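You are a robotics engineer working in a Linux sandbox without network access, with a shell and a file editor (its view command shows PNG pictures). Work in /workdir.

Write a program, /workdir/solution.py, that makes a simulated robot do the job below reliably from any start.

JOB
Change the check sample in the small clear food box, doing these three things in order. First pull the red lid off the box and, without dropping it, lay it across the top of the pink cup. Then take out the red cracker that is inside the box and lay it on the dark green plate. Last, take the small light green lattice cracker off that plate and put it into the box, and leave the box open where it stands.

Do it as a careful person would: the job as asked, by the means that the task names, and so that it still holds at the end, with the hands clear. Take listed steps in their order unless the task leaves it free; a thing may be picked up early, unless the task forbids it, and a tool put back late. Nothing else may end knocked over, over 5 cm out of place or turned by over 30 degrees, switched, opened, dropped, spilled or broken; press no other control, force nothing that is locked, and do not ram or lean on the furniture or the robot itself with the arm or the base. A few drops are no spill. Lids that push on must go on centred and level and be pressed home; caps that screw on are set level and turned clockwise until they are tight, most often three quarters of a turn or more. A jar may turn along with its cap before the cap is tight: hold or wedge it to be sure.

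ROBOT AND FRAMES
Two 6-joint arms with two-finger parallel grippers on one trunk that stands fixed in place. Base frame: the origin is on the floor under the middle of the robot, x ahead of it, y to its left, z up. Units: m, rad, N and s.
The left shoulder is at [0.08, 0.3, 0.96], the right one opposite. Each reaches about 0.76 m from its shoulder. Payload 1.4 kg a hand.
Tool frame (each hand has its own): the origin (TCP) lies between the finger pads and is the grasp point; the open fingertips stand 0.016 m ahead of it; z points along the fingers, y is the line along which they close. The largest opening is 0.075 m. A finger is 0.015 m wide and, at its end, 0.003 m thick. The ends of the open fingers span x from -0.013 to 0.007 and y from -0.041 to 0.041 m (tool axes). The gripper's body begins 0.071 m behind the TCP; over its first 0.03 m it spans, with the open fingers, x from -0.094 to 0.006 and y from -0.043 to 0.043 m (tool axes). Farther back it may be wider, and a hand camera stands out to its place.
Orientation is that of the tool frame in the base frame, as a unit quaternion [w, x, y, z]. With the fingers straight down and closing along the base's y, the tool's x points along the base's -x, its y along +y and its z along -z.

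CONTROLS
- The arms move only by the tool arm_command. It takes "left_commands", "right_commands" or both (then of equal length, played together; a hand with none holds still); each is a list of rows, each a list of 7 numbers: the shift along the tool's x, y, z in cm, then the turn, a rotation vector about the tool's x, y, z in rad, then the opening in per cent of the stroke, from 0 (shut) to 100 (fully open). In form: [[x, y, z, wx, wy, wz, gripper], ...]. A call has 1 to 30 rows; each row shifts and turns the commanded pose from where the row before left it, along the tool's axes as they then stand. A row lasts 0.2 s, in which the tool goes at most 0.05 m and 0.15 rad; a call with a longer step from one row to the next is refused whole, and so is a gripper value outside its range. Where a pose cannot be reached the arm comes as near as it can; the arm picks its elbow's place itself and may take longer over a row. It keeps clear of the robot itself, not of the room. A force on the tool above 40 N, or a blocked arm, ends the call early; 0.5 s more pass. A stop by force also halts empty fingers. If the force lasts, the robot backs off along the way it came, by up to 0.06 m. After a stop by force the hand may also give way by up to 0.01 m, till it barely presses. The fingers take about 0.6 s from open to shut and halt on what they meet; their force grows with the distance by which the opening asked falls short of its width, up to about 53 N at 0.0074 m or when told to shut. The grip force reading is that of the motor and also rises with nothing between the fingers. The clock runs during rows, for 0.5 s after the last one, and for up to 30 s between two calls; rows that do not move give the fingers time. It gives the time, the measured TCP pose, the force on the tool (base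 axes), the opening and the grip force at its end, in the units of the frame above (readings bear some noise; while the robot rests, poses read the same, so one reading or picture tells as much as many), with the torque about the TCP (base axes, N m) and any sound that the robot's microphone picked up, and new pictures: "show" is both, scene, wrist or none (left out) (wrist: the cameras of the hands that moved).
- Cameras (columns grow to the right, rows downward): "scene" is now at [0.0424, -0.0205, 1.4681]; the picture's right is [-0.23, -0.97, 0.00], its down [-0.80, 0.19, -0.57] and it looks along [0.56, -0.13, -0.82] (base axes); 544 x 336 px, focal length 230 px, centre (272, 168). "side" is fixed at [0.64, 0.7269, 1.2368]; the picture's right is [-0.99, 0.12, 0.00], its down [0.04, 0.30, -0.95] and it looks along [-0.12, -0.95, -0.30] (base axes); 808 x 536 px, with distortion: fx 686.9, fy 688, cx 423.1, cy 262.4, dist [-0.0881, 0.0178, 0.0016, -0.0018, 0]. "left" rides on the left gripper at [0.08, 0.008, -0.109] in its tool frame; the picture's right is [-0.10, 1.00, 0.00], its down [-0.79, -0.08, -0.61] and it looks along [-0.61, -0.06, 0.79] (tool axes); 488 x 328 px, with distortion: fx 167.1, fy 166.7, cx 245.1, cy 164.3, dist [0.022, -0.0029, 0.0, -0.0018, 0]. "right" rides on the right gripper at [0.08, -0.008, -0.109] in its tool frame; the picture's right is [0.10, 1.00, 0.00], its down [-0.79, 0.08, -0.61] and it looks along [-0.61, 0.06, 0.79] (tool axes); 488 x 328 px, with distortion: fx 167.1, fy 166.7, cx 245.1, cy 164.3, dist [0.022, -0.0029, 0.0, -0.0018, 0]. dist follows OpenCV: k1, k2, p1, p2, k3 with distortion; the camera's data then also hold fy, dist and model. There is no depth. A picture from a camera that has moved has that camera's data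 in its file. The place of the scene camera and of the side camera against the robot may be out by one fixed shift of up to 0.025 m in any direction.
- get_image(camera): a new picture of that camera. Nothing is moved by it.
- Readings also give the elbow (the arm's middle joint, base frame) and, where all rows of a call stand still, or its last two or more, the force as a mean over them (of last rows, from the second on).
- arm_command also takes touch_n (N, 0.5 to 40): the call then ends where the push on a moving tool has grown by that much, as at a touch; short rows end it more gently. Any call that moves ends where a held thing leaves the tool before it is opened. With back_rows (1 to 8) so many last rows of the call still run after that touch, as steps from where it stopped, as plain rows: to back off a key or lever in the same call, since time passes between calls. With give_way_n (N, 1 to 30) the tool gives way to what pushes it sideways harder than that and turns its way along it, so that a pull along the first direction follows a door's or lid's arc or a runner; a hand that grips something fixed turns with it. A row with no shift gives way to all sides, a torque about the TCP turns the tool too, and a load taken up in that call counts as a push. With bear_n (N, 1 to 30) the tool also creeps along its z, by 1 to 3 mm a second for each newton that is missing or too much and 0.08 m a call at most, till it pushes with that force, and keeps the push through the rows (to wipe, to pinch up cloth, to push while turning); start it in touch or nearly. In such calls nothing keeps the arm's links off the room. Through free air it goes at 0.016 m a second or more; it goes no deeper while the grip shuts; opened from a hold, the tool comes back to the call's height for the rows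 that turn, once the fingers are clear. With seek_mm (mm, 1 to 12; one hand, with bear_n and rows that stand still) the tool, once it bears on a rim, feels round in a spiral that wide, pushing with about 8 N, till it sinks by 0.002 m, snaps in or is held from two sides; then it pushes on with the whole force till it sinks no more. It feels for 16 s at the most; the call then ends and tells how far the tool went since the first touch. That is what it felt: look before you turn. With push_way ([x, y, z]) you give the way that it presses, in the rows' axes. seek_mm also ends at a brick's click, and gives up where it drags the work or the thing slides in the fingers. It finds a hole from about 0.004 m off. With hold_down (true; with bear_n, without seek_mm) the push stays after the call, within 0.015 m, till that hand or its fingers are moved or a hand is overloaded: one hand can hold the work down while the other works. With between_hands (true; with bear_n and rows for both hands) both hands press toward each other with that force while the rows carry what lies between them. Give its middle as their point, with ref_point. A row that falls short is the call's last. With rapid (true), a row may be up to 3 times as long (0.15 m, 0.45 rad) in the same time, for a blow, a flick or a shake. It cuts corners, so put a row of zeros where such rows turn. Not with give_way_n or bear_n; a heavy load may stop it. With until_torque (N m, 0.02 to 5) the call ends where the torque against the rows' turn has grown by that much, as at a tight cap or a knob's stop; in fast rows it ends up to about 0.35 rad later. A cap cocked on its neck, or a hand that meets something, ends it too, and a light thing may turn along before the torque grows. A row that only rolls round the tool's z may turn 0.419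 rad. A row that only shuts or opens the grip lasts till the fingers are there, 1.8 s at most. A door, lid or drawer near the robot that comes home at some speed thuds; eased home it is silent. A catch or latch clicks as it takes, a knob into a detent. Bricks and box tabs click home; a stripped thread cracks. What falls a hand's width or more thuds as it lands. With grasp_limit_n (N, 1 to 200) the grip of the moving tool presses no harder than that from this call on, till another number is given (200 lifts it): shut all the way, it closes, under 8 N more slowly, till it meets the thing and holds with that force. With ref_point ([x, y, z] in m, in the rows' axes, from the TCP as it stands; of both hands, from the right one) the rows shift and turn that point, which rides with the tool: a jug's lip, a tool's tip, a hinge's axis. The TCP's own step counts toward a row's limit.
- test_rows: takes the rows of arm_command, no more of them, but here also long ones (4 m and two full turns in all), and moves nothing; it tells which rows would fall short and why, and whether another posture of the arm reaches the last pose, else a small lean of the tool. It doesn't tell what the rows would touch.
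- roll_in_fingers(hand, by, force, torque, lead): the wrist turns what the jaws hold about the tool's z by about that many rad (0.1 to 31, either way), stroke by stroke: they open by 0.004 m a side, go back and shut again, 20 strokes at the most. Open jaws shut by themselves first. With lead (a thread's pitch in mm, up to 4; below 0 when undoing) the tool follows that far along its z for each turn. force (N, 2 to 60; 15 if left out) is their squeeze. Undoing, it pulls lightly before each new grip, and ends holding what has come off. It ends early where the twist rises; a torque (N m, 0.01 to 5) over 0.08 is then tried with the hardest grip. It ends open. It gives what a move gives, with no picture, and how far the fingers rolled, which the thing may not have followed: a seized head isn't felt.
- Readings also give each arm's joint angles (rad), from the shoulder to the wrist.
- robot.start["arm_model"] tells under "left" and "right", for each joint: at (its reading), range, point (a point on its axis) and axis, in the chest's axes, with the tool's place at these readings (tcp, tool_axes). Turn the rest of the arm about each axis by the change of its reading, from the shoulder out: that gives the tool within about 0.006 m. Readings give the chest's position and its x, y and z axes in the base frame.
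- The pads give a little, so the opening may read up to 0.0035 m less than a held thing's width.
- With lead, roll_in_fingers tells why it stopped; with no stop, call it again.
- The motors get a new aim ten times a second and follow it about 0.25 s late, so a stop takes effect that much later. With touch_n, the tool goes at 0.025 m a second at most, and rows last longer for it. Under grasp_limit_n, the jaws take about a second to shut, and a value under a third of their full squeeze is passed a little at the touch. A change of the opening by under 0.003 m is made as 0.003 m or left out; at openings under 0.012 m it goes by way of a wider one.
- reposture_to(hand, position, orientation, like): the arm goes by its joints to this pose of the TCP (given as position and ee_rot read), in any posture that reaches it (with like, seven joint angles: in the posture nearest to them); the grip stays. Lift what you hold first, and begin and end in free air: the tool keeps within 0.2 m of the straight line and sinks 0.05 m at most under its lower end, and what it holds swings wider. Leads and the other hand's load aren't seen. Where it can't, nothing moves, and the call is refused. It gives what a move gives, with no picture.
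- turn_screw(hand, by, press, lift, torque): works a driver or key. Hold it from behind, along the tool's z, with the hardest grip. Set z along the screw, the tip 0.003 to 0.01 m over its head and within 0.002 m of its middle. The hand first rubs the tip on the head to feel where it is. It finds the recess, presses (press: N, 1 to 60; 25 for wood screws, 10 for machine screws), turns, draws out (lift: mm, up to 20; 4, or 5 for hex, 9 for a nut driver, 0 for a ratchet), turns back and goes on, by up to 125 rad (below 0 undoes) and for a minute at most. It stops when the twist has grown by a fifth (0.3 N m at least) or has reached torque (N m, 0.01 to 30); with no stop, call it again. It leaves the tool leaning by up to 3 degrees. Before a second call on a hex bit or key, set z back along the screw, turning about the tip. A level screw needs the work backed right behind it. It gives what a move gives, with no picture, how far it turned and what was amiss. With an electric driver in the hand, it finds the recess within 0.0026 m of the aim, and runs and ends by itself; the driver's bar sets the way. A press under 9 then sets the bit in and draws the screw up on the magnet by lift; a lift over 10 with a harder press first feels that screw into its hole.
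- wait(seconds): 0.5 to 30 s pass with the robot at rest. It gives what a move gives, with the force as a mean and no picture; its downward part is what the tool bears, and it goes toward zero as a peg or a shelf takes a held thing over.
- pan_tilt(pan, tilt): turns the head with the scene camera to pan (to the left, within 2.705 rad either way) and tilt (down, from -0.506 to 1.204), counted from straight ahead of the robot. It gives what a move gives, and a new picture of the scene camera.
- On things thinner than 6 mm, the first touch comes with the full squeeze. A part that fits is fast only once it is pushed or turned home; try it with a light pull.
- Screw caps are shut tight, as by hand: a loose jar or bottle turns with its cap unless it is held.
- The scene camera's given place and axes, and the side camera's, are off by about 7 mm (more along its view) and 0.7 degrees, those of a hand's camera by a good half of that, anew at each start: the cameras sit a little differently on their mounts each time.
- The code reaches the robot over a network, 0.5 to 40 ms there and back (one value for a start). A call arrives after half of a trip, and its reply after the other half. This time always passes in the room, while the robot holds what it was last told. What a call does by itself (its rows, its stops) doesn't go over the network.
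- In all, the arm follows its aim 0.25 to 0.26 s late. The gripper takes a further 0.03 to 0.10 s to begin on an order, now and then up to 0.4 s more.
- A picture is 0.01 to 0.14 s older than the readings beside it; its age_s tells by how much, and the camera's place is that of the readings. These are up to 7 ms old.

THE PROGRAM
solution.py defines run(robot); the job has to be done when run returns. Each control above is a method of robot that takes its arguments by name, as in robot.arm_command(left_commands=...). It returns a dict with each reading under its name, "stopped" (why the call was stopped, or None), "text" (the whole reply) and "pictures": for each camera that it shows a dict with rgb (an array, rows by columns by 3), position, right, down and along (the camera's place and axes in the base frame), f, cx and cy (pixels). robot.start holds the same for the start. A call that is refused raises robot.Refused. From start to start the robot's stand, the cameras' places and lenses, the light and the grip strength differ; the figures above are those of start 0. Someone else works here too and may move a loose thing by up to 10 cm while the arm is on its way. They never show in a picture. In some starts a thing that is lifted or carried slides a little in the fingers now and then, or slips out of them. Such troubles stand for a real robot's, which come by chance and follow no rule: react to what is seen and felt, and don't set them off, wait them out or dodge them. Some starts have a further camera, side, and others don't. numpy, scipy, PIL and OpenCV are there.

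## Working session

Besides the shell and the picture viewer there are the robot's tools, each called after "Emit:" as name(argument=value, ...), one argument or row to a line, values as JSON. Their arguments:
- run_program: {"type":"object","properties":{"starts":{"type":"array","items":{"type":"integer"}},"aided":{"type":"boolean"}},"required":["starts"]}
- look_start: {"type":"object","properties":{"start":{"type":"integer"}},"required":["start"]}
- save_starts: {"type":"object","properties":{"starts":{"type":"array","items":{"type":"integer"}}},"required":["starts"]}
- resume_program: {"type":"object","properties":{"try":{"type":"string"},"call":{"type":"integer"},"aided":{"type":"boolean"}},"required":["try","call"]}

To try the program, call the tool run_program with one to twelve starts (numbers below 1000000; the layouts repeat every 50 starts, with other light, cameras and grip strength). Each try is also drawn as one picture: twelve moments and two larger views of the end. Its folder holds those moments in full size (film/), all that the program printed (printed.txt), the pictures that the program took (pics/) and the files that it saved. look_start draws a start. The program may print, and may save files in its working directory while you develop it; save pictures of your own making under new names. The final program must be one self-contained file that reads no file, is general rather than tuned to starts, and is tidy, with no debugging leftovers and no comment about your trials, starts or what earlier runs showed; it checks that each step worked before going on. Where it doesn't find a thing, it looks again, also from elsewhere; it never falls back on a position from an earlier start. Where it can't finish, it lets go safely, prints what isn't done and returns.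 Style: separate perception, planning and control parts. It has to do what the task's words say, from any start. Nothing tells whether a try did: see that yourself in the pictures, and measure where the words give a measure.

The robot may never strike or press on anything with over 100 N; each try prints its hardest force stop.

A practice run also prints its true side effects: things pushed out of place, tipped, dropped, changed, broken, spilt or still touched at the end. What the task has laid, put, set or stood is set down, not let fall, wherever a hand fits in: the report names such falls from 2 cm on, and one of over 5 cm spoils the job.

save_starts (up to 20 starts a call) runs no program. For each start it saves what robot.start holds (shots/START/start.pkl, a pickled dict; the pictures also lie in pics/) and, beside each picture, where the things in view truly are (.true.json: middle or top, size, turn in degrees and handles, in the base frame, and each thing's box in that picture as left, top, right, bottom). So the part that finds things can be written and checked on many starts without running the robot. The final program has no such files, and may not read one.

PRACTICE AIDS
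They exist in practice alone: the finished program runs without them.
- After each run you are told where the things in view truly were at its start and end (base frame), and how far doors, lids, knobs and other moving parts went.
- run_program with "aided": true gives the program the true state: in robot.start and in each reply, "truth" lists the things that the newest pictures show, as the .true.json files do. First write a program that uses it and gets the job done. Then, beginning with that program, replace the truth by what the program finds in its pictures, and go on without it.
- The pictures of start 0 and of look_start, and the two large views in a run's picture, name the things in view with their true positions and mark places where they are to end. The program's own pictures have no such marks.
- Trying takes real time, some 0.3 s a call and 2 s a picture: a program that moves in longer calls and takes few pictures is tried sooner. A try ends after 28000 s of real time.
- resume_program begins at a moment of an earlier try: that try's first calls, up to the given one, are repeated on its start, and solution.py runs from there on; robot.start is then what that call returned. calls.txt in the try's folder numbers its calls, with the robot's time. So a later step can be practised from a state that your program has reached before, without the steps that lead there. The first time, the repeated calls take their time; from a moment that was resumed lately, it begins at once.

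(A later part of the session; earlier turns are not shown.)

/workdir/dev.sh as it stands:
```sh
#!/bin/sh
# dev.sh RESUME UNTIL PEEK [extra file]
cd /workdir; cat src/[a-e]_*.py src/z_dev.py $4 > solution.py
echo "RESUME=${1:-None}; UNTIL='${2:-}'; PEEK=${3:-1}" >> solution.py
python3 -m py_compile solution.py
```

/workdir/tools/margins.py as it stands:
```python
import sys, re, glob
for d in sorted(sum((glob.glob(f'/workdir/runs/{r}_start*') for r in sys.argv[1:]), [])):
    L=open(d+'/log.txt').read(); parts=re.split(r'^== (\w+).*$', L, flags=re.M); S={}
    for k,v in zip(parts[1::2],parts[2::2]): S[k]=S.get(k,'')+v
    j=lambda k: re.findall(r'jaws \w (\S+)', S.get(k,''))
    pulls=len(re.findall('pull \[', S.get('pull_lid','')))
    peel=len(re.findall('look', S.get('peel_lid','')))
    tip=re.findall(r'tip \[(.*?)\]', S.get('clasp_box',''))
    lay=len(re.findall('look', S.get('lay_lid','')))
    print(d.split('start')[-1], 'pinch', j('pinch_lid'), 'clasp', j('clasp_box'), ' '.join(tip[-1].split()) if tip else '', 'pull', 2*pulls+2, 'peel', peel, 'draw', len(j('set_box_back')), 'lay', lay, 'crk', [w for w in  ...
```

Emit:
run_program(
  starts=[423,424,425,426,427,428,429,430,431,432,433,434],
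)

```text
start 423: the program ran to its end; ended at 202 s after 164 calls; force stops 0; side effects: none; picture: runs/065_start423/film.png
truly, at the start (base frame, m): food box middle [0.45, 0.08, 0.83], turned 0.0 degrees; cracker middle [0.45, 0.08, 0.812], turned -90.0 degrees; side plate middle [0.46, -0.13, 0.81], turned -90.0 degrees; cracker middle [0.46, -0.13, 0.814], turned -90.0 degrees; marker pen middle [0.58, -0.301, 0.808], turned -90.0 degrees; lid middle [0.45, 0.08, 0.859], turned 0.0 degrees; marker cap middle [0.632, -0.301, 0.809], turned -90.0 degrees; top left chest drawer middle [0.504, 0.244, 0.644], slid to 0.0 (shut 0.0, open 0.343); dial middle [0.66, -0.25, 0.848], turned to 0.0 degrees (shut 0.0, open 355.0); kitchen timer middle [0.66, -0.25, 0.817], turned -90.0 degrees; top right chest drawer middle [0.504, -0.144, 0.644], slid to 0.0 (shut 0.0, open 0.343); tumbler middle [0.73, 0.38, 0.846], turned -90.0 degrees; plastic cup middle [0.61, 0.0, 0.85], turned -90.0 degrees; dish cloth middle [0.532, 0.688, 0.801], its own corners [[0.428, 0.797, 0.801], [0.422, 0.59, 0.801], [0.631, 0.583, 0.801], [0.636, 0.79, 0.802]], 100% lying open
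truly, at the end (base frame, m): food box middle [0.448, 0.08, 0.83], turned -7.0 degrees; cracker middle [0.421, -0.111, 0.814], turned -106.0 degrees; side plate middle [0.46, -0.13, 0.81], turned -90.0 degrees; cracker middle [0.455, 0.082, 0.812], turned -74.0 degrees; marker pen middle [0.58, -0.301, 0.808], turned -90.0 degrees; marker cap middle [0.632, -0.301, 0.809], turned -90.0 degrees; dial middle [0.66, -0.25, 0.848], turned to 0.0 degrees (shut 0.0, open 355.0); kitchen timer middle [0.66, -0.25, 0.817], turned -90.0 degrees; top left chest drawer middle [0.504, 0.244, 0.644], slid to 0.0 (shut 0.0, open 0.343); lid middle [0.61, 0.001, 0.898], turned -6.0 degrees; tumbler middle [0.73, 0.38, 0.846], turned -90.0 degrees; top right chest drawer middle [0.504, -0.144, 0.644], slid to 0.0 (shut 0.0, open 0.343); plastic cup middle [0.61, 0.0, 0.85], turned -90.0 degrees
truly, parts that move: top left chest drawer slides from 0 (shut) to 343 (open) mm: 0 at the start, 0 to 0 on the way, 0 at the end; dial turns from 0 (shut) to 355 (open) degrees: 0 at the start, 0 to 0 on the way, 0 at the end; top right chest drawer slides from 0 (shut) to 343 (open) mm: 0 at the start, 0 to 0 on the way, 0 at the end; middle left chest drawer slides from 0 (shut) to 343 (open) mm: 0 at the start, 0 to 0 on the way, 0 at the end; middle right chest drawer slides from 0 (shut) to 343 (open) mm: 0 at the start, 0 to 0 on the way, 0 at the end
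The lid lies on the cup, the red cracker on the plate, the green one in the open box.

start 424: the program ran to its end; ended at 212 s after 172 calls; force stops 0; side effects: none; picture: runs/065_start424/film.png
truly, at the start (base frame, m): food box middle [0.5, 0.03, 0.83], turned 0.0 degrees; cracker middle [0.5, 0.03, 0.812], turned -90.0 degrees; side plate middle [0.51, -0.18, 0.81], turned -90.0 degrees; cracker middle [0.51, -0.18, 0.814], turned -90.0 degrees; marker pen middle [0.63, -0.351, 0.808], turned -90.0 degrees; lid middle [0.5, 0.03, 0.859], turned 0.0 degrees; marker cap middle [0.682, -0.351, 0.809], turned -90.0 degrees; top right chest drawer middle [0.554, -0.194, 0.644], slid to 0.0 (shut 0.0, open 0.343); top left chest drawer middle [0.554, 0.194, 0.644], slid to 0.0 (shut 0.0, open 0.343); dial middle [0.71, -0.3, 0.848], turned to 0.0 degrees (shut 0.0, open 355.0); kitchen timer middle [0.71, -0.3, 0.817], turned -90.0 degrees; plastic cup middle [0.66, -0.05, 0.85], turned -90.0 degrees; tumbler middle [0.78, 0.33, 0.846], turned -90.0 degrees; dish cloth middle [0.582, 0.638, 0.801], its own corners [[0.478, 0.747, 0.801], [0.472, 0.54, 0.801], [0.681, 0.533, 0.801], [0.686, 0.74, 0.802]], 100% lying open
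truly, at the end (base frame, m): food box middle [0.487, 0.032, 0.83], turned -12.0 degrees; cracker middle [0.47, -0.162, 0.814], turned -105.0 degrees; side plate middle [0.51, -0.18, 0.81], turned -90.0 degrees; cracker middle [0.489, 0.032, 0.812], turned -83.0 degrees; marker pen middle [0.63, -0.351, 0.808], turned -90.0 degrees; marker cap middle [0.682, -0.351, 0.809], turned -90.0 degrees; dial middle [0.71, -0.3, 0.848], turned to 0.0 degrees (shut 0.0, open 355.0); kitchen timer middle [0.71, -0.3, 0.817], turned -90.0 degrees; top left chest drawer middle [0.554, 0.194, 0.644], slid to 0.0 (shut 0.0, open 0.343); dish cloth middle [0.582, 0.638, 0.801], its own corners [[0.478, 0.747, 0.801], [0.472, 0.54, 0.801], [0.681, 0.533, 0.801], [0.686, 0.74, 0.802]], 100% lying open; lid middle [0.661, -0.05, 0.898], turned -1.0 degrees; tumbler middle [0.78, 0.33, 0.846], turned -90.0 degrees; top right chest drawer middle [0.554, -0.194, 0.644], slid to 0.0 (shut 0.0, open 0.343); plastic cup middle [0.66, -0.05, 0.85], turned -90.0 degrees
truly, parts that move: top right chest drawer slides from 0 (shut) to 343 (open) mm: 0 at the start, 0 to 0 on the way, 0 at the end; top left chest drawer slides from 0 (shut) to 343 (open) mm: 0 at the start, 0 to 0 on the way, 0 at the end; dial turns from 0 (shut) to 355 (open) degrees: 0 at the start, 0 to 0 on the way, 0 at the end; middle left chest drawer slides from 0 (shut) to 343 (open) mm: 0 at the start, 0 to 0 on the way, 0 at the end; middle right chest drawer slides from 0 (shut) to 343 (open) mm: 0 at the start, 0 to 0 on the way, 0 at the end
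The lid lies on the cup, the red cracker on the plate, the green one in the open box.

start 425: the program ran to its end; ended at 185 s after 153 calls; force stops 0; side effects: none; picture: runs/065_start425/film.png
truly, at the start (base frame, m): food box middle [0.45, 0.13, 0.83], turned 0.0 degrees; cracker middle [0.45, 0.13, 0.812], turned -90.0 degrees; side plate middle [0.46, -0.08, 0.81], turned -90.0 degrees; cracker middle [0.46, -0.08, 0.814], turned -90.0 degrees; lid middle [0.45, 0.13, 0.859], turned 0.0 degrees; marker pen middle [0.58, -0.251, 0.808], turned -90.0 degrees; marker cap middle [0.632, -0.251, 0.809], turned -90.0 degrees; top left chest drawer middle [0.504, 0.294, 0.644], slid to 0.0 (shut 0.0, open 0.343); dial middle [0.66, -0.2, 0.848], turned to 0.0 degrees (shut 0.0, open 355.0); kitchen timer middle [0.66, -0.2, 0.817], turned -90.0 degrees; plastic cup middle [0.61, 0.05, 0.85], turned -90.0 degrees; top right chest drawer middle [0.504, -0.094, 0.644], slid to 0.0 (shut 0.0, open 0.343); tumbler middle [0.73, 0.43, 0.846], turned -90.0 degrees
truly, at the end (base frame, m): food box middle [0.452, 0.128, 0.83], turned -4.0 degrees; cracker middle [0.435, -0.042, 0.814], turned -75.0 degrees; side plate middle [0.46, -0.08, 0.81], turned -90.0 degrees; cracker middle [0.453, 0.13, 0.812], turned -112.0 degrees; marker pen middle [0.58, -0.251, 0.808], turned -90.0 degrees; marker cap middle [0.632, -0.251, 0.809], turned -90.0 degrees; dial middle [0.66, -0.2, 0.848], turned to 0.0 degrees (shut 0.0, open 355.0); kitchen timer middle [0.66, -0.2, 0.817], turned -90.0 degrees; lid middle [0.611, 0.049, 0.898], turned -4.0 degrees; top left chest drawer middle [0.504, 0.294, 0.644], slid to 0.0 (shut 0.0, open 0.343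); plastic cup middle [0.61, 0.05, 0.85], turned -90.0 degrees; tumbler middle [0.73, 0.43, 0.846], turned -90.0 degrees
truly, parts that move: top left chest drawer slides from 0 (shut) to 343 (open) mm: 0 at the start, 0 to 0 on the way, 0 at the end; dial turns from 0 (shut) to 355 (open) degrees: 0 at the start, 0 to 0 on the way, 0 at the end; top right chest drawer slides from 0 (shut) to 343 (open) mm: 0 at the start, 0 to 0 on the way, 0 at the end; middle left chest drawer slides from 0 (shut) to 343 (open) mm: 0 at the start, 0 to 0 on the way, 0 at the end; middle right chest drawer slides from 0 (shut) to 343 (open) mm: 0 at the start, 0 to 0 on the way, 0 at the end
The lid lies on the cup, the red cracker on the plate, the green one in the open box.

start 426: the program ran to its end; ended at 208 s after 164 calls; force stops 0; side effects: none; picture: runs/065_start426/film.png
truly, at the start (base frame, m): food box middle [0.5, 0.08, 0.83], turned 0.0 degrees; cracker middle [0.5, 0.08, 0.812], turned -90.0 degrees; side plate middle [0.51, -0.13, 0.81], turned -90.0 degrees; cracker middle [0.51, -0.13, 0.814], turned -90.0 degrees; marker pen middle [0.63, -0.301, 0.808], turned -90.0 degrees; lid middle [0.5, 0.08, 0.859], turned 0.0 degrees; top left chest drawer middle [0.554, 0.244, 0.644], slid to 0.0 (shut 0.0, open 0.343); marker cap middle [0.682, -0.301, 0.809], turned -90.0 degrees; dial middle [0.71, -0.25, 0.848], turned to 0.0 degrees (shut 0.0, open 355.0); kitchen timer middle [0.71, -0.25, 0.817], turned -90.0 degrees; top right chest drawer middle [0.554, -0.144, 0.644], slid to 0.0 (shut 0.0, open 0.343); tumbler middle [0.78, 0.38, 0.846], turned -90.0 degrees; plastic cup middle [0.66, 0.0, 0.85], turned -90.0 degrees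; dish cloth middle [0.582, 0.688, 0.801], its own corners [[0.478, 0.797, 0.801], [0.472, 0.59, 0.801], [0.681, 0.583, 0.801], [0.686, 0.79, 0.802]], 100% lying open
truly, at the end (base frame, m): food box middle [0.499, 0.076, 0.83], turned -8.0 degrees; cracker middle [0.487, -0.09, 0.814], turned -55.0 degrees; side plate middle [0.51, -0.13, 0.81], turned -90.0 degrees; cracker middle [0.502, 0.081, 0.812], turned -133.0 degrees; marker pen middle [0.63, -0.301, 0.808], turned -90.0 degrees; marker cap middle [0.682, -0.301, 0.809], turned -90.0 degrees; dial middle [0.71, -0.25, 0.848], turned to 0.0 degrees (shut 0.0, open 355.0); kitchen timer middle [0.71, -0.25, 0.817], turned -90.0 degrees; top left chest drawer middle [0.554, 0.244, 0.644], slid to 0.0 (shut 0.0, open 0.343); lid middle [0.663, -0.001, 0.898], turned -4.0 degrees
truly, parts that move: top left chest drawer slides from 0 (shut) to 343 (open) mm: 0 at the start, 0 to 0 on the way, 0 at the end; dial turns from 0 (shut) to 355 (open) degrees: 0 at the start, 0 to 0 on the way, 0 at the end; top right chest drawer slides from 0 (shut) to 343 (open) mm: 0 at the start, 0 to 0 on the way, 0 at the end; middle left chest drawer slides from 0 (shut) to 343 (open) mm: 0 at the start, 0 to 0 on the way, 0 at the end; middle right chest drawer slides from 0 (shut) to 343 (open) mm: 0 at the start, 0 to 0 on the way, 0 at the end
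The lid lies on the cup, the red cracker on the plate, the green one in the open box.

start 427: the program ran to its end; ended at 214 s after 174 calls; force stops 0; side effects: none; picture: runs/065_start427/film.png
truly, at the start (base frame, m): food box middle [0.4, 0.08, 0.83], turned 0.0 degrees; cracker middle [0.4, 0.08, 0.812], turned -90.0 degrees; side plate middle [0.41, -0.13, 0.81], turned -90.0 degrees; cracker middle [0.41, -0.13, 0.814], turned -90.0 degrees; marker pen middle [0.53, -0.301, 0.808], turned -90.0 degrees; marker cap middle [0.582, -0.301, 0.809], turned -90.0 degrees; lid middle [0.4, 0.08, 0.859], turned 0.0 degrees; dial middle [0.61, -0.25, 0.848], turned to 0.0 degrees (shut 0.0, open 355.0); kitchen timer middle [0.61, -0.25, 0.817], turned -90.0 degrees; top left chest drawer middle [0.454, 0.244, 0.644], slid to 0.0 (shut 0.0, open 0.343); top right chest drawer middle [0.454, -0.144, 0.644], slid to 0.0 (shut 0.0, open 0.343); tumbler middle [0.68, 0.38, 0.846], turned -90.0 degrees; plastic cup middle [0.56, 0.0, 0.85], turned -90.0 degrees; dish cloth middle [0.482, 0.688, 0.801], its own corners [[0.378, 0.797, 0.801], [0.372, 0.59, 0.801], [0.581, 0.583, 0.801], [0.586, 0.79, 0.802]], 100% lying open
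truly, at the end (base frame, m): food box middle [0.409, 0.087, 0.83], turned 0.0 degrees; cracker middle [0.371, -0.11, 0.814], turned -104.0 degrees; side plate middle [0.41, -0.13, 0.81], turned -90.0 degrees; cracker middle [0.408, 0.084, 0.812], turned -81.0 degrees; marker pen middle [0.53, -0.301, 0.808], turned -90.0 degrees; marker cap middle [0.582, -0.301, 0.809], turned -90.0 degrees; dial middle [0.61, -0.25, 0.848], turned to 0.0 degrees (shut 0.0, open 355.0); kitchen timer middle [0.61, -0.25, 0.817], turned -90.0 degrees; top left chest drawer middle [0.454, 0.244, 0.644], slid to 0.0 (shut 0.0, open 0.343); lid middle [0.561, -0.002, 0.898], turned -4.0 degrees; tumbler middle [0.68, 0.38, 0.846], turned -90.0 degrees; plastic cup middle [0.56, 0.0, 0.85], turned -90.0 degrees; top right chest drawer middle [0.454, -0.144, 0.644], slid to 0.0 (shut 0.0, open 0.343)
truly, parts that move: dial turns from 0 (shut) to 355 (open) degrees: 0 at the start, 0 to 0 on the way, 0 at the end; top left chest drawer slides from 0 (shut) to 343 (open) mm: 0 at the start, 0 to 0 on the way, 0 at the end; top right chest drawer slides from 0 (shut) to 343 (open) mm: 0 at the start, 0 to 0 on the way, 0 at the end; middle left chest drawer slides from 0 (shut) to 343 (open) mm: 0 at the start, 0 to 0 on the way, 0 at the end; middle right chest drawer slides from 0 (shut) to 343 (open) mm: 0 at the start, 0 to 0 on the way, 0 at the end
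The lid lies on the cup, the red cracker on the plate, the green one in the open box.

start 428: the program ran to its end; ended at 218 s after 180 calls; force stops 0; side effects: none; picture: runs/065_start428/film.png
truly, at the start (base frame, m): food box middle [0.45, 0.03, 0.83], turned 0.0 degrees; cracker middle [0.45, 0.03, 0.812], turned -90.0 degrees; side plate middle [0.46, -0.18, 0.81], turned -90.0 degrees; cracker middle [0.46, -0.18, 0.814], turned -90.0 degrees; marker pen middle [0.58, -0.351, 0.808], turned -90.0 degrees; marker cap middle [0.632, -0.351, 0.809], turned -90.0 degrees; dial middle [0.66, -0.3, 0.848], turned to 0.0 degrees (shut 0.0, open 355.0); kitchen timer middle [0.66, -0.3, 0.817], turned -90.0 degrees; lid middle [0.45, 0.03, 0.859], turned 0.0 degrees; top right chest drawer middle [0.504, -0.194, 0.644], slid to 0.0 (shut 0.0, open 0.343); top left chest drawer middle [0.504, 0.194, 0.644], slid to 0.0 (shut 0.0, open 0.343); plastic cup middle [0.61, -0.05, 0.85], turned -90.0 degrees; tumbler middle [0.73, 0.33, 0.846], turned -90.0 degrees; dish cloth middle [0.532, 0.638, 0.801], its own corners [[0.428, 0.747, 0.801], [0.422, 0.54, 0.801], [0.631, 0.533, 0.801], [0.636, 0.74, 0.802]], 100% lying open
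truly, at the end (base frame, m): food box middle [0.44, 0.032, 0.83], turned -12.0 degrees; cracker middle [0.432, -0.144, 0.814], turned -106.0 degrees; side plate middle [0.46, -0.18, 0.81], turned -90.0 degrees; cracker middle [0.445, 0.037, 0.812], turned -86.0 degrees; marker pen middle [0.58, -0.351, 0.808], turned -90.0 degrees; dial middle [0.66, -0.3, 0.848], turned to 0.0 degrees (shut 0.0, open 355.0); marker cap middle [0.632, -0.351, 0.809], turned -90.0 degrees; kitchen timer middle [0.66, -0.3, 0.817], turned -90.0 degrees; lid middle [0.611, -0.052, 0.898], turned 0.0 degrees; tumbler middle [0.73, 0.33, 0.846], turned -90.0 degrees; plastic cup middle [0.61, -0.05, 0.85], turned -90.0 degrees; top left chest drawer middle [0.504, 0.194, 0.644], slid to 0.0 (shut 0.0, open 0.343); dish cloth middle [0.532, 0.638, 0.801], its own corners [[0.428, 0.747, 0.801], [0.422, 0.54, 0.801], [0.631, 0.533, 0.801], [0.636, 0.74, 0.802]], 100% lying open; top right chest drawer middle [0.504, -0.194, 0.644], slid to 0.0 (shut 0.0, open 0.343)
truly, parts that move: dial turns from 0 (shut) to 355 (open) degrees: 0 at the start, 0 to 0 on the way, 0 at the end; top right chest drawer slides from 0 (shut) to 343 (open) mm: 0 at the start, 0 to 0 on the way, 0 at the end; top left chest drawer slides from 0 (shut) to 343 (open) mm: 0 at the start, 0 to 0 on the way, 0 at the end; middle left chest drawer slides from 0 (shut) to 343 (open) mm: 0 at the start, 0 to 0 on the way, 0 at the end; middle right chest drawer slides from 0 (shut) to 343 (open) mm: 0 at the start, 0 to 0 on the way, 0 at the end
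The lid lies on the cup, the red cracker on the plate, the green one in the open box.

start 429: the program ran to its end; ended at 224 s after 182 calls; force stops 0; side effects: none; picture: runs/065_start429/film.png
truly, at the start (base frame, m): food box middle [0.45, 0.08, 0.83], turned 0.0 degrees; cracker middle [0.45, 0.08, 0.812], turned -90.0 degrees; side plate middle [0.46, -0.13, 0.81], turned -90.0 degrees; cracker middle [0.46, -0.13, 0.814], turned -90.0 degrees; marker pen middle [0.58, -0.301, 0.808], turned -90.0 degrees; lid middle [0.45, 0.08, 0.859], turned 0.0 degrees; marker cap middle [0.632, -0.301, 0.809], turned -90.0 degrees; top left chest drawer middle [0.504, 0.244, 0.644], slid to 0.0 (shut 0.0, open 0.343); dial middle [0.66, -0.25, 0.848], turned to 0.0 degrees (shut 0.0, open 355.0); kitchen timer middle [0.66, -0.25, 0.817], turned -90.0 degrees; top right chest drawer middle [0.504, -0.144, 0.644], slid to 0.0 (shut 0.0, open 0.343); tumbler middle [0.73, 0.38, 0.846], turned -90.0 degrees; plastic cup middle [0.61, 0.0, 0.85], turned -90.0 degrees; dish cloth middle [0.532, 0.688, 0.801], its own corners [[0.428, 0.797, 0.801], [0.422, 0.59, 0.801], [0.631, 0.583, 0.801], [0.636, 0.79, 0.802]], 100% lying open
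truly, at the end (base frame, m): food box middle [0.446, 0.09, 0.83], turned -5.0 degrees; cracker middle [0.425, -0.109, 0.814], turned -77.0 degrees; side plate middle [0.46, -0.13, 0.81], turned -90.0 degrees; cracker middle [0.447, 0.092, 0.812], turned -107.0 degrees; marker pen middle [0.58, -0.301, 0.808], turned -90.0 degrees; marker cap middle [0.632, -0.301, 0.809], turned -90.0 degrees; dial middle [0.66, -0.25, 0.848], turned to 0.0 degrees (shut 0.0, open 355.0); kitchen timer middle [0.66, -0.25, 0.817], turned -90.0 degrees; top left chest drawer middle [0.504, 0.244, 0.644], slid to 0.0 (shut 0.0, open 0.343); lid middle [0.607, 0.0, 0.898], turned -15.0 degrees; tumbler middle [0.73, 0.38, 0.846], turned -90.0 degrees; top right chest drawer middle [0.504, -0.144, 0.644], slid to 0.0 (shut 0.0, open 0.343); plastic cup middle [0.61, 0.0, 0.85], turned -90.0 degrees
truly, parts that move: top left chest drawer slides from 0 (shut) to 343 (open) mm: 0 at the start, 0 to 0 on the way, 0 at the end; dial turns from 0 (shut) to 355 (open) degrees: 0 at the start, 0 to 0 on the way, 0 at the end; top right chest drawer slides from 0 (shut) to 343 (open) mm: 0 at the start, 0 to 0 on the way, 0 at the end; middle left chest drawer slides from 0 (shut) to 343 (open) mm: 0 at the start, 0 to 0 on the way, 0 at the end; middle right chest drawer slides from 0 (shut) to 343 (open) mm: 0 at the start, 0 to 0 on the way, 0 at the end
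The lid lies on the cup, the red cracker on the plate, the green one in the open box.

start 430: the program ran to its end; ended at 242 s after 198 calls; force stops 0; side effects: none; picture: runs/065_start430/film.png
truly, at the start (base frame, m): food box middle [0.45, 0.13, 0.83], turned 0.0 degrees; cracker middle [0.45, 0.13, 0.812], turned -90.0 degrees; side plate middle [0.46, -0.08, 0.81], turned -90.0 degrees; cracker middle [0.46, -0.08, 0.814], turned -90.0 degrees; lid middle [0.45, 0.13, 0.859], turned 0.0 degrees; marker pen middle [0.58, -0.251, 0.808], turned -90.0 degrees; marker cap middle [0.632, -0.251, 0.809], turned -90.0 degrees; top left chest drawer middle [0.504, 0.294, 0.644], slid to 0.0 (shut 0.0, open 0.343); dial middle [0.66, -0.2, 0.848], turned to 0.0 degrees (shut 0.0, open 355.0); kitchen timer middle [0.66, -0.2, 0.817], turned -90.0 degrees; plastic cup middle [0.61, 0.05, 0.85], turned -90.0 degrees; top right chest drawer middle [0.504, -0.094, 0.644], slid to 0.0 (shut 0.0, open 0.343); tumbler middle [0.73, 0.43, 0.846], turned -90.0 degrees
truly, at the end (base frame, m): food box middle [0.453, 0.132, 0.83], turned -6.0 degrees; cracker middle [0.425, -0.057, 0.814], turned -80.0 degrees; side plate middle [0.46, -0.08, 0.81], turned -90.0 degrees; cracker middle [0.456, 0.132, 0.812], turned -112.0 degrees; marker pen middle [0.58, -0.251, 0.808], turned -90.0 degrees; marker cap middle [0.632, -0.251, 0.809], turned -90.0 degrees; dial middle [0.66, -0.2, 0.848], turned to 0.0 degrees (shut 0.0, open 355.0); lid middle [0.611, 0.051, 0.898], turned -6.0 degrees; kitchen timer middle [0.66, -0.2, 0.817], turned -90.0 degrees; top left chest drawer middle [0.504, 0.294, 0.644], slid to 0.0 (shut 0.0, open 0.343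); plastic cup middle [0.61, 0.05, 0.85], turned -90.0 degrees; tumbler middle [0.73, 0.43, 0.846], turned -90.0 degrees
truly, parts that move: top left chest drawer slides from 0 (shut) to 343 (open) mm: 0 at the start, 0 to 0 on the way, 0 at the end; dial turns from 0 (shut) to 355 (open) degrees: 0 at the start, 0 to 0 on the way, 0 at the end; top right chest drawer slides from 0 (shut) to 343 (open) mm: 0 at the start, 0 to 0 on the way, 0 at the end; middle left chest drawer slides from 0 (shut) to 343 (open) mm: 0 at the start, 0 to 0 on the way, 0 at the end; middle right chest drawer slides from 0 (shut) to 343 (open) mm: 0 at the start, 0 to 0 on the way, 0 at the end
The lid lies on the cup, the red cracker on the plate, the green one in the open box.

start 431: the program ran to its end; ended at 214 s after 168 calls; force stops 0; side effects: none; picture: runs/065_start431/film.png
truly, at the start (base frame, m): food box middle [0.5, 0.08, 0.83], turned 0.0 degrees; cracker middle [0.5, 0.08, 0.812], turned -90.0 degrees; side plate middle [0.51, -0.13, 0.81], turned -90.0 degrees; cracker middle [0.51, -0.13, 0.814], turned -90.0 degrees; marker pen middle [0.63, -0.301, 0.808], turned -90.0 degrees; lid middle [0.5, 0.08, 0.859], turned 0.0 degrees; marker cap middle [0.682, -0.301, 0.809], turned -90.0 degrees; top left chest drawer middle [0.554, 0.244, 0.644], slid to 0.0 (shut 0.0, open 0.343); dial middle [0.71, -0.25, 0.848], turned to 0.0 degrees (shut 0.0, open 355.0); kitchen timer middle [0.71, -0.25, 0.817], turned -90.0 degrees; top right chest drawer middle [0.554, -0.144, 0.644], slid to 0.0 (shut 0.0, open 0.343); tumbler middle [0.78, 0.38, 0.846], turned -90.0 degrees; plastic cup middle [0.66, 0.0, 0.85], turned -90.0 degrees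; dish cloth middle [0.582, 0.688, 0.801], its own corners [[0.478, 0.797, 0.801], [0.472, 0.59, 0.801], [0.681, 0.583, 0.801], [0.686, 0.79, 0.802]], 100% lying open
truly, at the end (base frame, m): food box middle [0.497, 0.078, 0.83], turned -12.0 degrees; cracker middle [0.473, -0.103, 0.814], turned -77.0 degrees; side plate middle [0.51, -0.13, 0.81], turned -90.0 degrees; cracker middle [0.501, 0.077, 0.812], turned -135.0 degrees; marker pen middle [0.63, -0.301, 0.808], turned -90.0 degrees; marker cap middle [0.682, -0.301, 0.809], turned -90.0 degrees; dial middle [0.71, -0.25, 0.848], turned to 0.0 degrees (shut 0.0, open 355.0); kitchen timer middle [0.71, -0.25, 0.817], turned -90.0 degrees; top left chest drawer middle [0.554, 0.244, 0.644], slid to 0.0 (shut 0.0, open 0.343); lid middle [0.662, 0.001, 0.898], turned -5.0 degrees
truly, parts that move: top left chest drawer slides from 0 (shut) to 343 (open) mm: 0 at the start, 0 to 0 on the way, 0 at the end; dial turns from 0 (shut) to 355 (open) degrees: 0 at the start, 0 to 0 on the way, 0 at the end; top right chest drawer slides from 0 (shut) to 343 (open) mm: 0 at the start, 0 to 0 on the way, 0 at the end; middle left chest drawer slides from 0 (shut) to 343 (open) mm: 0 at the start, 0 to 0 on the way, 0 at the end; middle right chest drawer slides from 0 (shut) to 343 (open) mm: 0 at the start, 0 to 0 on the way, 0 at the end
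The lid lies on the cup, the red cracker on the plate, the green one in the open box.

start 432: the program ran to its end; ended at 244 s after 198 calls; force stops 0; side effects: none; picture: runs/065_start432/film.png
truly, at the start (base frame, m): food box middle [0.4, 0.08, 0.83], turned 0.0 degrees; cracker middle [0.4, 0.08, 0.812], turned -90.0 degrees; side plate middle [0.41, -0.13, 0.81], turned -90.0 degrees; cracker middle [0.41, -0.13, 0.814], turned -90.0 degrees; marker pen middle [0.53, -0.301, 0.808], turned -90.0 degrees; marker cap middle [0.582, -0.301, 0.809], turned -90.0 degrees; lid middle [0.4, 0.08, 0.859], turned 0.0 degrees; dial middle [0.61, -0.25, 0.848], turned to 0.0 degrees (shut 0.0, open 355.0); kitchen timer middle [0.61, -0.25, 0.817], turned -90.0 degrees; top left chest drawer middle [0.454, 0.244, 0.644], slid to 0.0 (shut 0.0, open 0.343); top right chest drawer middle [0.454, -0.144, 0.644], slid to 0.0 (shut 0.0, open 0.343); tumbler middle [0.68, 0.38, 0.846], turned -90.0 degrees; plastic cup middle [0.56, 0.0, 0.85], turned -90.0 degrees; dish cloth middle [0.482, 0.688, 0.801], its own corners [[0.378, 0.797, 0.801], [0.372, 0.59, 0.801], [0.581, 0.583, 0.801], [0.586, 0.79, 0.802]], 100% lying open
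truly, at the end (base frame, m): food box middle [0.408, 0.074, 0.83], turned -6.0 degrees; cracker middle [0.37, -0.113, 0.814], turned -106.0 degrees; side plate middle [0.41, -0.13, 0.81], turned -90.0 degrees; cracker middle [0.411, 0.077, 0.812], turned -79.0 degrees; marker pen middle [0.53, -0.301, 0.808], turned -90.0 degrees; marker cap middle [0.582, -0.301, 0.809], turned -90.0 degrees; dial middle [0.61, -0.25, 0.848], turned to 0.0 degrees (shut 0.0, open 355.0); kitchen timer middle [0.61, -0.25, 0.817], turned -90.0 degrees; tumbler middle [0.68, 0.38, 0.846], turned -90.0 degrees; lid middle [0.56, 0.001, 0.898], turned -10.0 degrees; top left chest drawer middle [0.454, 0.244, 0.644], slid to 0.0 (shut 0.0, open 0.343); plastic cup middle [0.56, 0.0, 0.85], turned -90.0 degrees; top right chest drawer middle [0.454, -0.144, 0.644], slid to 0.0 (shut 0.0, open 0.343); dish cloth middle [0.482, 0.688, 0.801], its own corners [[0.378, 0.797, 0.801], [0.372, 0.59, 0.801], [0.581, 0.583, 0.801], [0.586, 0.79, 0.802]], 100% lying open
truly, parts that move: dial turns from 0 (shut) to 355 (open) degrees: 0 at the start, 0 to 0 on the way, 0 at the end; top left chest drawer slides from 0 (shut) to 343 (open) mm: 0 at the start, 0 to 0 on the way, 0 at the end; top right chest drawer slides from 0 (shut) to 343 (open) mm: 0 at the start, 0 to 0 on the way, 0 at the end; middle left chest drawer slides from 0 (shut) to 343 (open) mm: 0 at the start, 0 to 0 on the way, 0 at the end; middle right chest drawer slides from 0 (shut) to 343 (open) mm: 0 at the start, 0 to 0 on the way, 0 at the end
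The lid lies on the cup, the red cracker on the plate, the green one in the open box.

start 433: the program ran to its end; ended at 219 s after 179 calls; force stops 0; side effects: none; picture: runs/065_start433/film.png
truly, at the start (base frame, m): food box middle [0.45, 0.03, 0.83], turned 0.0 degrees; cracker middle [0.45, 0.03, 0.812], turned -90.0 degrees; side plate middle [0.46, -0.18, 0.81], turned -90.0 degrees; cracker middle [0.46, -0.18, 0.814], turned -90.0 degrees; marker pen middle [0.58, -0.351, 0.808], turned -90.0 degrees; marker cap middle [0.632, -0.351, 0.809], turned -90.0 degrees; dial middle [0.66, -0.3, 0.848], turned to 0.0 degrees (shut 0.0, open 355.0); kitchen timer middle [0.66, -0.3, 0.817], turned -90.0 degrees; lid middle [0.45, 0.03, 0.859], turned 0.0 degrees; top left chest drawer middle [0.504, 0.194, 0.644], slid to 0.0 (shut 0.0, open 0.343); top right chest drawer middle [0.504, -0.194, 0.644], slid to 0.0 (shut 0.0, open 0.343); plastic cup middle [0.61, -0.05, 0.85], turned -90.0 degrees; tumbler middle [0.73, 0.33, 0.846], turned -90.0 degrees; dish cloth middle [0.532, 0.638, 0.801], its own corners [[0.428, 0.747, 0.801], [0.422, 0.54, 0.801], [0.631, 0.533, 0.801], [0.636, 0.74, 0.802]], 100% lying open
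truly, at the end (base frame, m): food box middle [0.439, 0.022, 0.83], turned -10.0 degrees; cracker middle [0.436, -0.144, 0.814], turned -105.0 degrees; side plate middle [0.46, -0.18, 0.81], turned -90.0 degrees; cracker middle [0.448, 0.029, 0.812], turned -81.0 degrees; marker pen middle [0.58, -0.351, 0.808], turned -90.0 degrees; dial middle [0.66, -0.3, 0.848], turned to 0.0 degrees (shut 0.0, open 355.0); marker cap middle [0.632, -0.351, 0.809], turned -90.0 degrees; kitchen timer middle [0.66, -0.3, 0.817], turned -90.0 degrees; lid middle [0.613, -0.051, 0.898], turned -4.0 degrees; plastic cup middle [0.61, -0.05, 0.85], turned -90.0 degrees; tumbler middle [0.73, 0.33, 0.846], turned -90.0 degrees; top left chest drawer middle [0.504, 0.194, 0.644], slid to 0.0 (shut 0.0, open 0.343); top right chest drawer middle [0.504, -0.194, 0.644], slid to 0.0 (shut 0.0, open 0.343); dish cloth middle [0.532, 0.638, 0.801], its own corners [[0.428, 0.747, 0.801], [0.422, 0.54, 0.801], [0.631, 0.533, 0.801], [0.636, 0.74, 0.802]], 100% lying open
truly, parts that move: dial turns from 0 (shut) to 355 (open) degrees: 0 at the start, 0 to 0 on the way, 0 at the end; top left chest drawer slides from 0 (shut) to 343 (open) mm: 0 at the start, 0 to 0 on the way, 0 at the end; top right chest drawer slides from 0 (shut) to 343 (open) mm: 0 at the start, 0 to 0 on the way, 0 at the end; middle left chest drawer slides from 0 (shut) to 343 (open) mm: 0 at the start, 0 to 0 on the way, 0 at the end; middle right chest drawer slides from 0 (shut) to 343 (open) mm: 0 at the start, 0 to 0 on the way, 0 at the end
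The lid lies on the cup, the red cracker on the plate, the green one in the open box.

start 434: the program ran to its end; ended at 217 s after 179 calls; force stops 0; side effects: none; picture: runs/065_start434/film.png
truly, at the start (base frame, m): food box middle [0.45, 0.08, 0.83], turned 0.0 degrees; cracker middle [0.45, 0.08, 0.812], turned -90.0 degrees; side plate middle [0.46, -0.13, 0.81], turned -90.0 degrees; cracker middle [0.46, -0.13, 0.814], turned -90.0 degrees; marker pen middle [0.58, -0.301, 0.808], turned -90.0 degrees; lid middle [0.45, 0.08, 0.859], turned 0.0 degrees; marker cap middle [0.632, -0.301, 0.809], turned -90.0 degrees; top left chest drawer middle [0.504, 0.244, 0.644], slid to 0.0 (shut 0.0, open 0.343); dial middle [0.66, -0.25, 0.848], turned to 0.0 degrees (shut 0.0, open 355.0); kitchen timer middle [0.66, -0.25, 0.817], turned -90.0 degrees; top right chest drawer middle [0.504, -0.144, 0.644], slid to 0.0 (shut 0.0, open 0.343); tumbler middle [0.73, 0.38, 0.846], turned -90.0 degrees; plastic cup middle [0.61, 0.0, 0.85], turned -90.0 degrees; dish cloth middle [0.532, 0.688, 0.801], its own corners [[0.428, 0.797, 0.801], [0.422, 0.59, 0.801], [0.631, 0.583, 0.801], [0.636, 0.79, 0.802]], 100% lying open
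truly, at the end (base frame, m): food box middle [0.451, 0.077, 0.83], turned -9.0 degrees; cracker middle [0.422, -0.11, 0.814], turned -76.0 degrees; side plate middle [0.459, -0.129, 0.81], turned -91.0 degrees; cracker middle [0.452, 0.075, 0.812], turned -115.0 degrees; marker pen middle [0.58, -0.301, 0.808], turned -90.0 degrees; marker cap middle [0.632, -0.301, 0.809], turned -90.0 degrees; dial middle [0.66, -0.25, 0.848], turned to 0.0 degrees (shut 0.0, open 355.0); kitchen timer middle [0.66, -0.25, 0.817], turned -90.0 degrees; top left chest drawer middle [0.504, 0.244, 0.644], slid to 0.0 (shut 0.0, open 0.343); lid middle [0.613, 0.0, 0.898], turned -5.0 degrees; tumbler middle [0.73, 0.38, 0.846], turned -90.0 degrees; plastic cup middle [0.61, 0.0, 0.85], turned -90.0 degrees; top right chest drawer middle [0.504, -0.144, 0.644], slid to 0.0 (shut 0.0, open 0.343)
truly, parts that move: top left chest drawer slides from 0 (shut) to 343 (open) mm: 0 at the start, 0 to 0 on the way, 0 at the end; dial turns from 0 (shut) to 355 (open) degrees: 0 at the start, 0 to 0 on the way, 0 at the end; top right chest drawer slides from 0 (shut) to 343 (open) mm: 0 at the start, 0 to 0 on the way, 0 at the end; middle left chest drawer slides from 0 (shut) to 343 (open) mm: 0 at the start, 0 to 0 on the way, 0 at the end; middle right chest drawer slides from 0 (shut) to 343 (open) mm: 0 at the start, 0 to 0 on the way, 0 at the end
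The lid lies on the cup, the red cracker on the plate, the green one in the open box.
```

```bash
cd /workdir && python3 tools/margins.py 065 2>/dev/null; grep -h "look\|settle\|jaws\|==" runs/065_start434/log.txt | sed -n '/take_out_red/,$p' | cut -c1-150
```

```text
423 pinch ['0.016'] clasp ['0.0731'] -40.8 -0.3 3.7 pull 8 peel 1 draw 3 lay 3 crk ['0.0305', '0.0249']
424 pinch ['0.0162'] clasp ['0.0734'] -39.8 -0.5 4.4 pull 10 peel 1 draw 3 lay 3 crk ['0.0299', '0.0252']
425 pinch ['0.0158'] clasp ['0.0732'] -40. -0.1 3.9 pull 10 peel 1 draw 3 lay 3 crk ['0.0304', '0.0256']
426 pinch ['0.0161'] clasp ['0.0735'] -38.6 0.5 4.5 pull 12 peel 1 draw 3 lay 3 crk ['0.0301', '0.0264']
427 pinch ['0.0165'] clasp ['0.0737'] -38. -0.3 4. pull 14 peel 1 draw 3 lay 3 crk ['0.0299', '0.0256']
428 pinch ['0.0162'] clasp ['0.0734'] -39.6 0.3 3.5 pull 14 peel 1 draw 5 lay 3 crk ['0.0302', '0.0258']
429 pinch ['0.0164'] clasp ['0.0735'] -40.4 0.6 6.3 pull 10 peel 1 draw 5 lay 3 crk ['0.0297', '0.0262']
430 pinch ['0.0162'] clasp ['0.0736'] -38.8 -0.2 3.5 pull 10 peel 1 draw 3 lay 3 crk ['0.03', '0.0257']
431 pinch ['0.0158'] clasp ['0.0729'] -41.4 -0.1 3.8 pull 14 peel 1 draw 3 lay 3 crk ['0.0299', '0.0264']
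432 pinch ['0.0161'] clasp ['0.0735'] -36.5 0.2 2.5 pull 16 peel 2 draw 5 lay 3 crk ['0.0301', '0.0257']
433 pinch ['0.0163'] clasp ['0.074'] -40.9 1.1 6.1 pull 14 peel 1 draw 5 lay 3 crk ['0.0297', '0.0257']
434 pinch ['0.0165'] clasp ['0.0737'] -40.2 0.3 7.4 pull 12 peel 1 draw 3 lay 3 crk ['0.0304', '0.0257']
== take_out_red call 102 t 110.5
[108] look l err [ 5.3 11.5  5. ] [ 2.1  0.1 -0.4] seen blp box [455.3  85.9 800.8] y-8.0 plate [ 466.5 -121.4] tip [429.3 112.3 969.1] 
[109] settle l n1 miss [ 0.2 -1.2  0.7] [ 0.   0.2 -0.1] q [0.4, 0.62, 1.31, 1.1, 1.2, -1.29]
[110] look l err [ 2.7 10.1  1.1] [ 1.5 -0.7 -0.8] seen blp box [454.1  85.7 800.8] y-8.4 plate [ 466.5 -121.4] tip [457.7 115.9 889.2] 
[111] settle l n1 miss [ 2.1 -1.3  1.3] [-0.  -0.4 -0.2] q [0.39, 0.63, 1.3, 1.1, 1.14, -1.29]
[112] look l err [ 2.4 10.   0.6] [ 1.5 -0.8 -0.8] seen blp box [453.8  85.6 800.8] y-8.3 plate [ 466.5 -121.4] tip [459.1 106.6 890.8] 
[118] settle l n6 miss [0.4 0.3 1.2] [-0.2 -0.1 -0. ] q [0.4, 0.64, 1.34, 1.04, 1.14, -1.27]
[119] look l err [ 2.  10.4  0. ] [ 1.5 -0.8 -0.6] seen blp box [452.8  85.5 800.8] y-8.3 plate [ 466.5 -121.4] tip [456.  100.9 872.3] 
[122] settle l n3 miss [ 0.   0.1 -1.5] [-0.1  0.1 -0.1] q [0.45, 0.71, 1.42, 0.87, 1.14, -1.23]
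[123] look l err [ 4.4  8.6 -0.4] [ 1.7 -0.6 -1.2] seen bl box [452.2  83.2 800.8] y-8.3 plate [ 466.5 -121.4] tip [454.5  78.2 824.1] 
[125] settle l n2 miss [ 0.5 -0.4  1.1] [-0.  -0.1 -0. ] q [0.47, 0.73, 1.46, 0.8, 1.15, -1.19]
[126] jaws l 0.0304
[128] settle l n1 miss [ 1.2 -2.   2.3] [-0.5 -0.4  0.1] q [0.79, 0.88, 0.84, 1.09, 1.38, -0.46]
[129] look l err [ 6.2 10.1 -1.8] [ 1.8 -1.1 -0.4] seen lp box [452.2  83.2 800.8] y-8.3 plate [ 466.6 -120.9] tip [423.  -69.7 897.5] 
[130] settle l n1 miss [-0.7 -0.9  1.5] [-0.3  0.  -0.3] q [0.8, 0.92, 0.84, 1.07, 1.37, -0.47]
[131] look l err [ 6.8 10.8 -2.1] [ 1.8 -1.1 -0.1] seen lp box [452.2  83.2 800.8] y-8.3 plate [ 466.6 -120.8] tip [421.2 -75.6 878.9] 
[133] settle l n2 miss [-0.6  0.7 -1.7] [ 0.2  0.2 -0. ] q [0.82, 1.03, 0.83, 0.96, 1.38, -0.46]
[135] settle l n2 miss [ 1.1 -0.3  0.5] [-0.2 -0.1  0. ] q [0.82, 1.06, 0.82, 0.93, 1.38, -0.45]
[136] jaws l 0.0433
[138] look l err [ 5.7  8.8 -2.6] [ 2.  -1.  -0.3] seen lp box [452.2  83.2 800.8] y-8.3 plate [ 467.1 -119.2] tip [417.  -69.6 890. ] 
== put_in_green call 138 t 165.3
[139] settle l n1 miss [ 0.6 -1.5  3.5] [-0.1 -0.3 -0.1] q [0.71, 0.81, 1.05, 0.79, 1.24, -0.5]
[140] look l err [ 5.4  8.8 -3.2] [ 1.9 -1.  -0.3] seen lp box [452.2  83.2 800.8] y-8.3 plate [ 466.6 -119.9] tip [455.8 -77.7 889.1] 
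[143] settle l n3 miss [-0.8  1.  -0.8] [0.3 0.3 0.2] q [0.72, 0.86, 1.04, 0.76, 1.24, -0.49]
[144] look l err [ 5.6  8.6 -2.6] [ 1.9 -1.  -0.4] seen lp box [452.2  83.2 800.8] y-8.3 plate [ 466.  -120.4] tip [458.  -84.4 868.8] 
[149] settle l n5 miss [-0.5 -1.9 -0.4] [ 0.  -0.2 -0.3] q [0.75, 1.0, 0.96, 0.68, 1.26, -0.47]
[150] look l err [ 6.8  9.9 -3.5] [ 1.8 -1.  -0.4] seen p box [452.2  83.2 800.8] y-8.3 plate [ 465.3 -121.2] tip [ 465.4 -111.1  825.5] 
[155] settle l n5 miss [-0.4 -0.3  1.7] [-0.1 -0.  -0.3] q [0.76, 1.05, 0.91, 0.67, 1.26, -0.46]
[156] jaws l 0.0257
[159] settle l n2 miss [ 2.1 -0.3  2.4] [-0.2 -0.5 -0.1] q [0.41, 0.62, 1.27, 1.15, 1.2, -1.28]
[160] look l err [ 1.6  8.1 -0.4] [ 1.2 -0.7 -0.5] seen blp box [453.7  83.6 800.8] y-7.9 plate [ 465.3 -121.2] tip [453.5 111.3 898. ] 
[162] settle l n2 miss [ 0.4 -1.1  0.9] [ 0.2 -0.2 -0.2] q [0.42, 0.65, 1.3, 1.08, 1.22, -1.26]
[163] look l err [ 3.   9.6 -0.3] [ 1.2 -0.7 -0.3] seen blp box [453.7  83.3 800.8] y-7.8 plate [ 465.3 -121.2] tip [458.7 107.8 874.6] 
[164] settle l n1 miss [-0.4 -1.6  1.3] [-0.1 -0.3 -0. ] q [0.47, 0.72, 1.41, 0.89, 1.22, -1.22]
[171] settle l n7 miss [ 0.5 -0.7  2. ] [ 0. -0.  0.] q [0.47, 0.74, 1.42, 0.86, 1.22, -1.2]
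[172] jaws l 0.0425
[174] look l err [ 1.5  8.8 -0.5] [ 1.4 -0.8 -0.5] seen blp box [453.5  84.  800.8] y-7.9 plate [ 465.3 -121.2] tip [453.9 111.5 887.6] 
== check_all call 174 t 209.0
[176] settle l n2 miss [-0.3 -0.2 -0.9] [ 0.  -0.   0.1] q [0.49, 0.42, 1.32, 1.08, 1.39, -0.43]
[177] look l err [3.2 9.1 3.6] [ 2.  -0.  -0.1] seen blp box [454.3  84.2 800.8] y-7.7 plate [ 464.9 -121.6] tip [427.9  99.8 968.1] 
[178] look l err [3.2 8.8 3.8] [ 2.   0.  -0.2] seen blp box [454.5  84.4 800.8] y-7.6 plate [ 465.1 -121.7] tip [427.9  99.6 968.3] 
[178] settle l n0 miss [ 0.5 -0.5  3.4] [0.7 0.8 0.4] q [0.49, 0.42, 1.32, 1.08, 1.39, -0.43]
```

View /workdir/runs/065_start434/film.png

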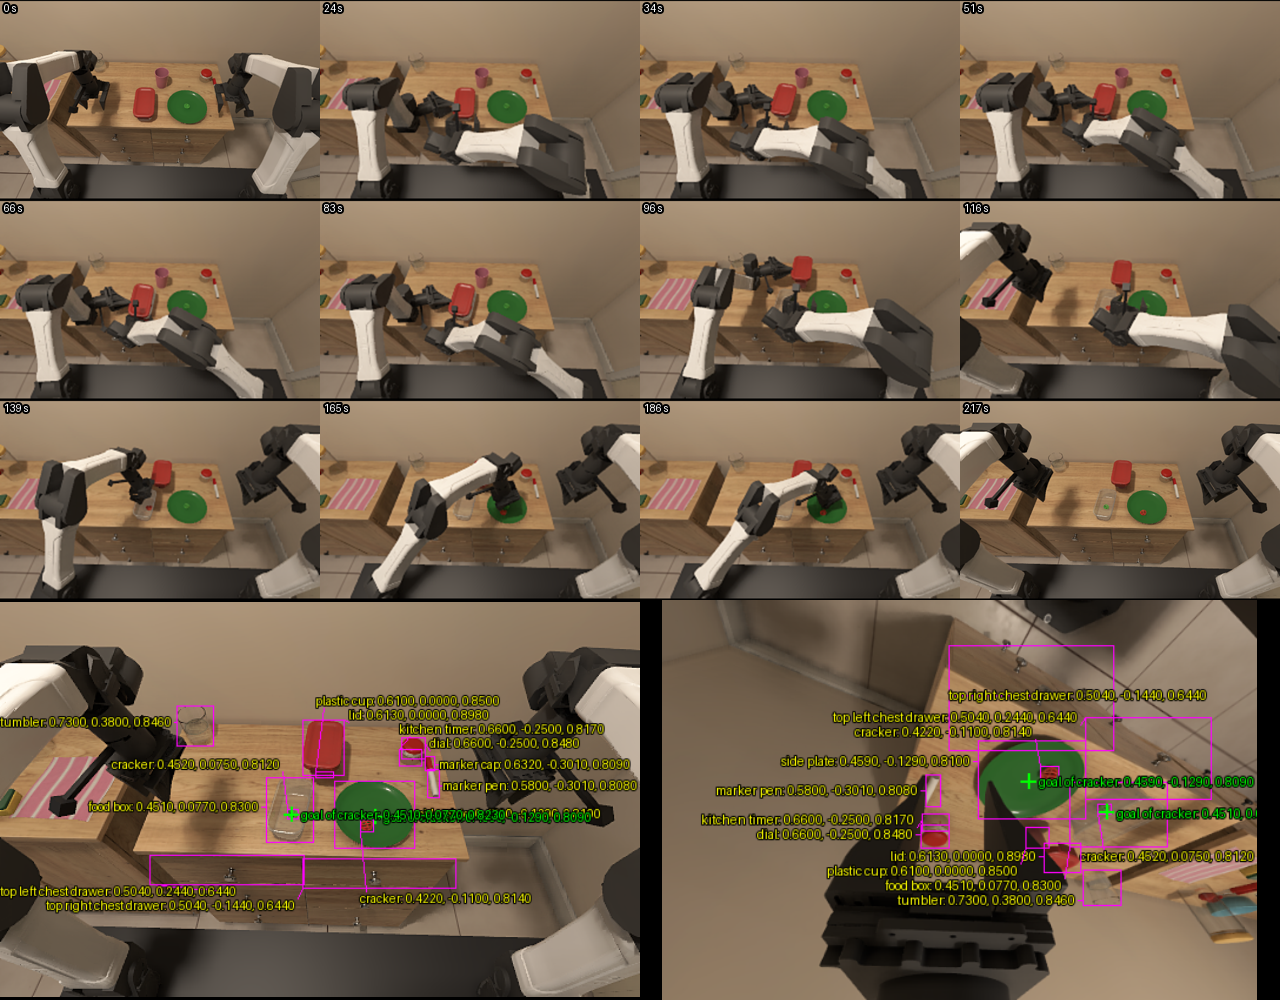

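```bash
cd /workdir && cat exp/m1.py; echo ------; cat exp/m3.py
```

```text
# emulated "someone moved it": the belief is shifted, so the thing turns up elsewhere
_rng = None
def _away(d):
    a = _rng.uniform(0, 2*np.pi); return d * np.array([np.cos(a), np.sin(a), 0])
def _shift(thing, v): thing.pose = thing.pose.shifted(v); log('   SHIFT', thing.name, mm(v))
def _b1(j):
    global _rng
    _rng = np.random.default_rng(int(SPY.start['pictures']['scene']['rgb'].sum()) % 100000)
    v = _away(0.09); v[1] = abs(v[1]); _shift(j.room.lid, v)
BEFORE['pinch_lid'] = _b1
BEFORE['bring_lid_to_cup'] = lambda j: _shift(j.room.cup, _away(0.09))
def _b3(j):
    v = _away(0.08); _shift(j.room.plate, v)
BEFORE['take_out_red'] = _b3
def _b4(j):
    v = _away(0.07); _shift(j.room.box, v); j.places['green'] = j.places['green'] + _away(0.05)
BEFORE['put_in_green'] = _b4
------

# emulated cracker slips on the way
_lay, _done, _rng = CrackerWork.lay, set(), None
def _lay2(j, colour):
    global _rng
    _rng = _rng or np.random.default_rng(int(SPY.start['pictures']['scene']['rgb'].sum()) % 100000)
    if colour not in _done:
        _done.add(colour); h = j.hand
        goal = drawn_back(plan_reach(h, j.goal(colour), j.room), HOVER)
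        share = _rng.uniform(0.05, 0.75) if colour == 'red' else _rng.uniform(0.25, 0.95)
        h.move(h.pose.nudged(share * h.pose.step_to(goal)), 0.7)
        h.set_jaws(0.04); h.set_jaws(0, CRACKER_FORCE); SPY.get_image(camera='scene')
        log('   SLIP', colour, round(share, 2), mm(h.pose.p), tru(colour))
    return _lay(j, colour)
CrackerWork.lay = _lay2
```

```bash
cd /workdir && ./dev.sh None "" 1 exp/m1.py
```

```text
(no output)
```

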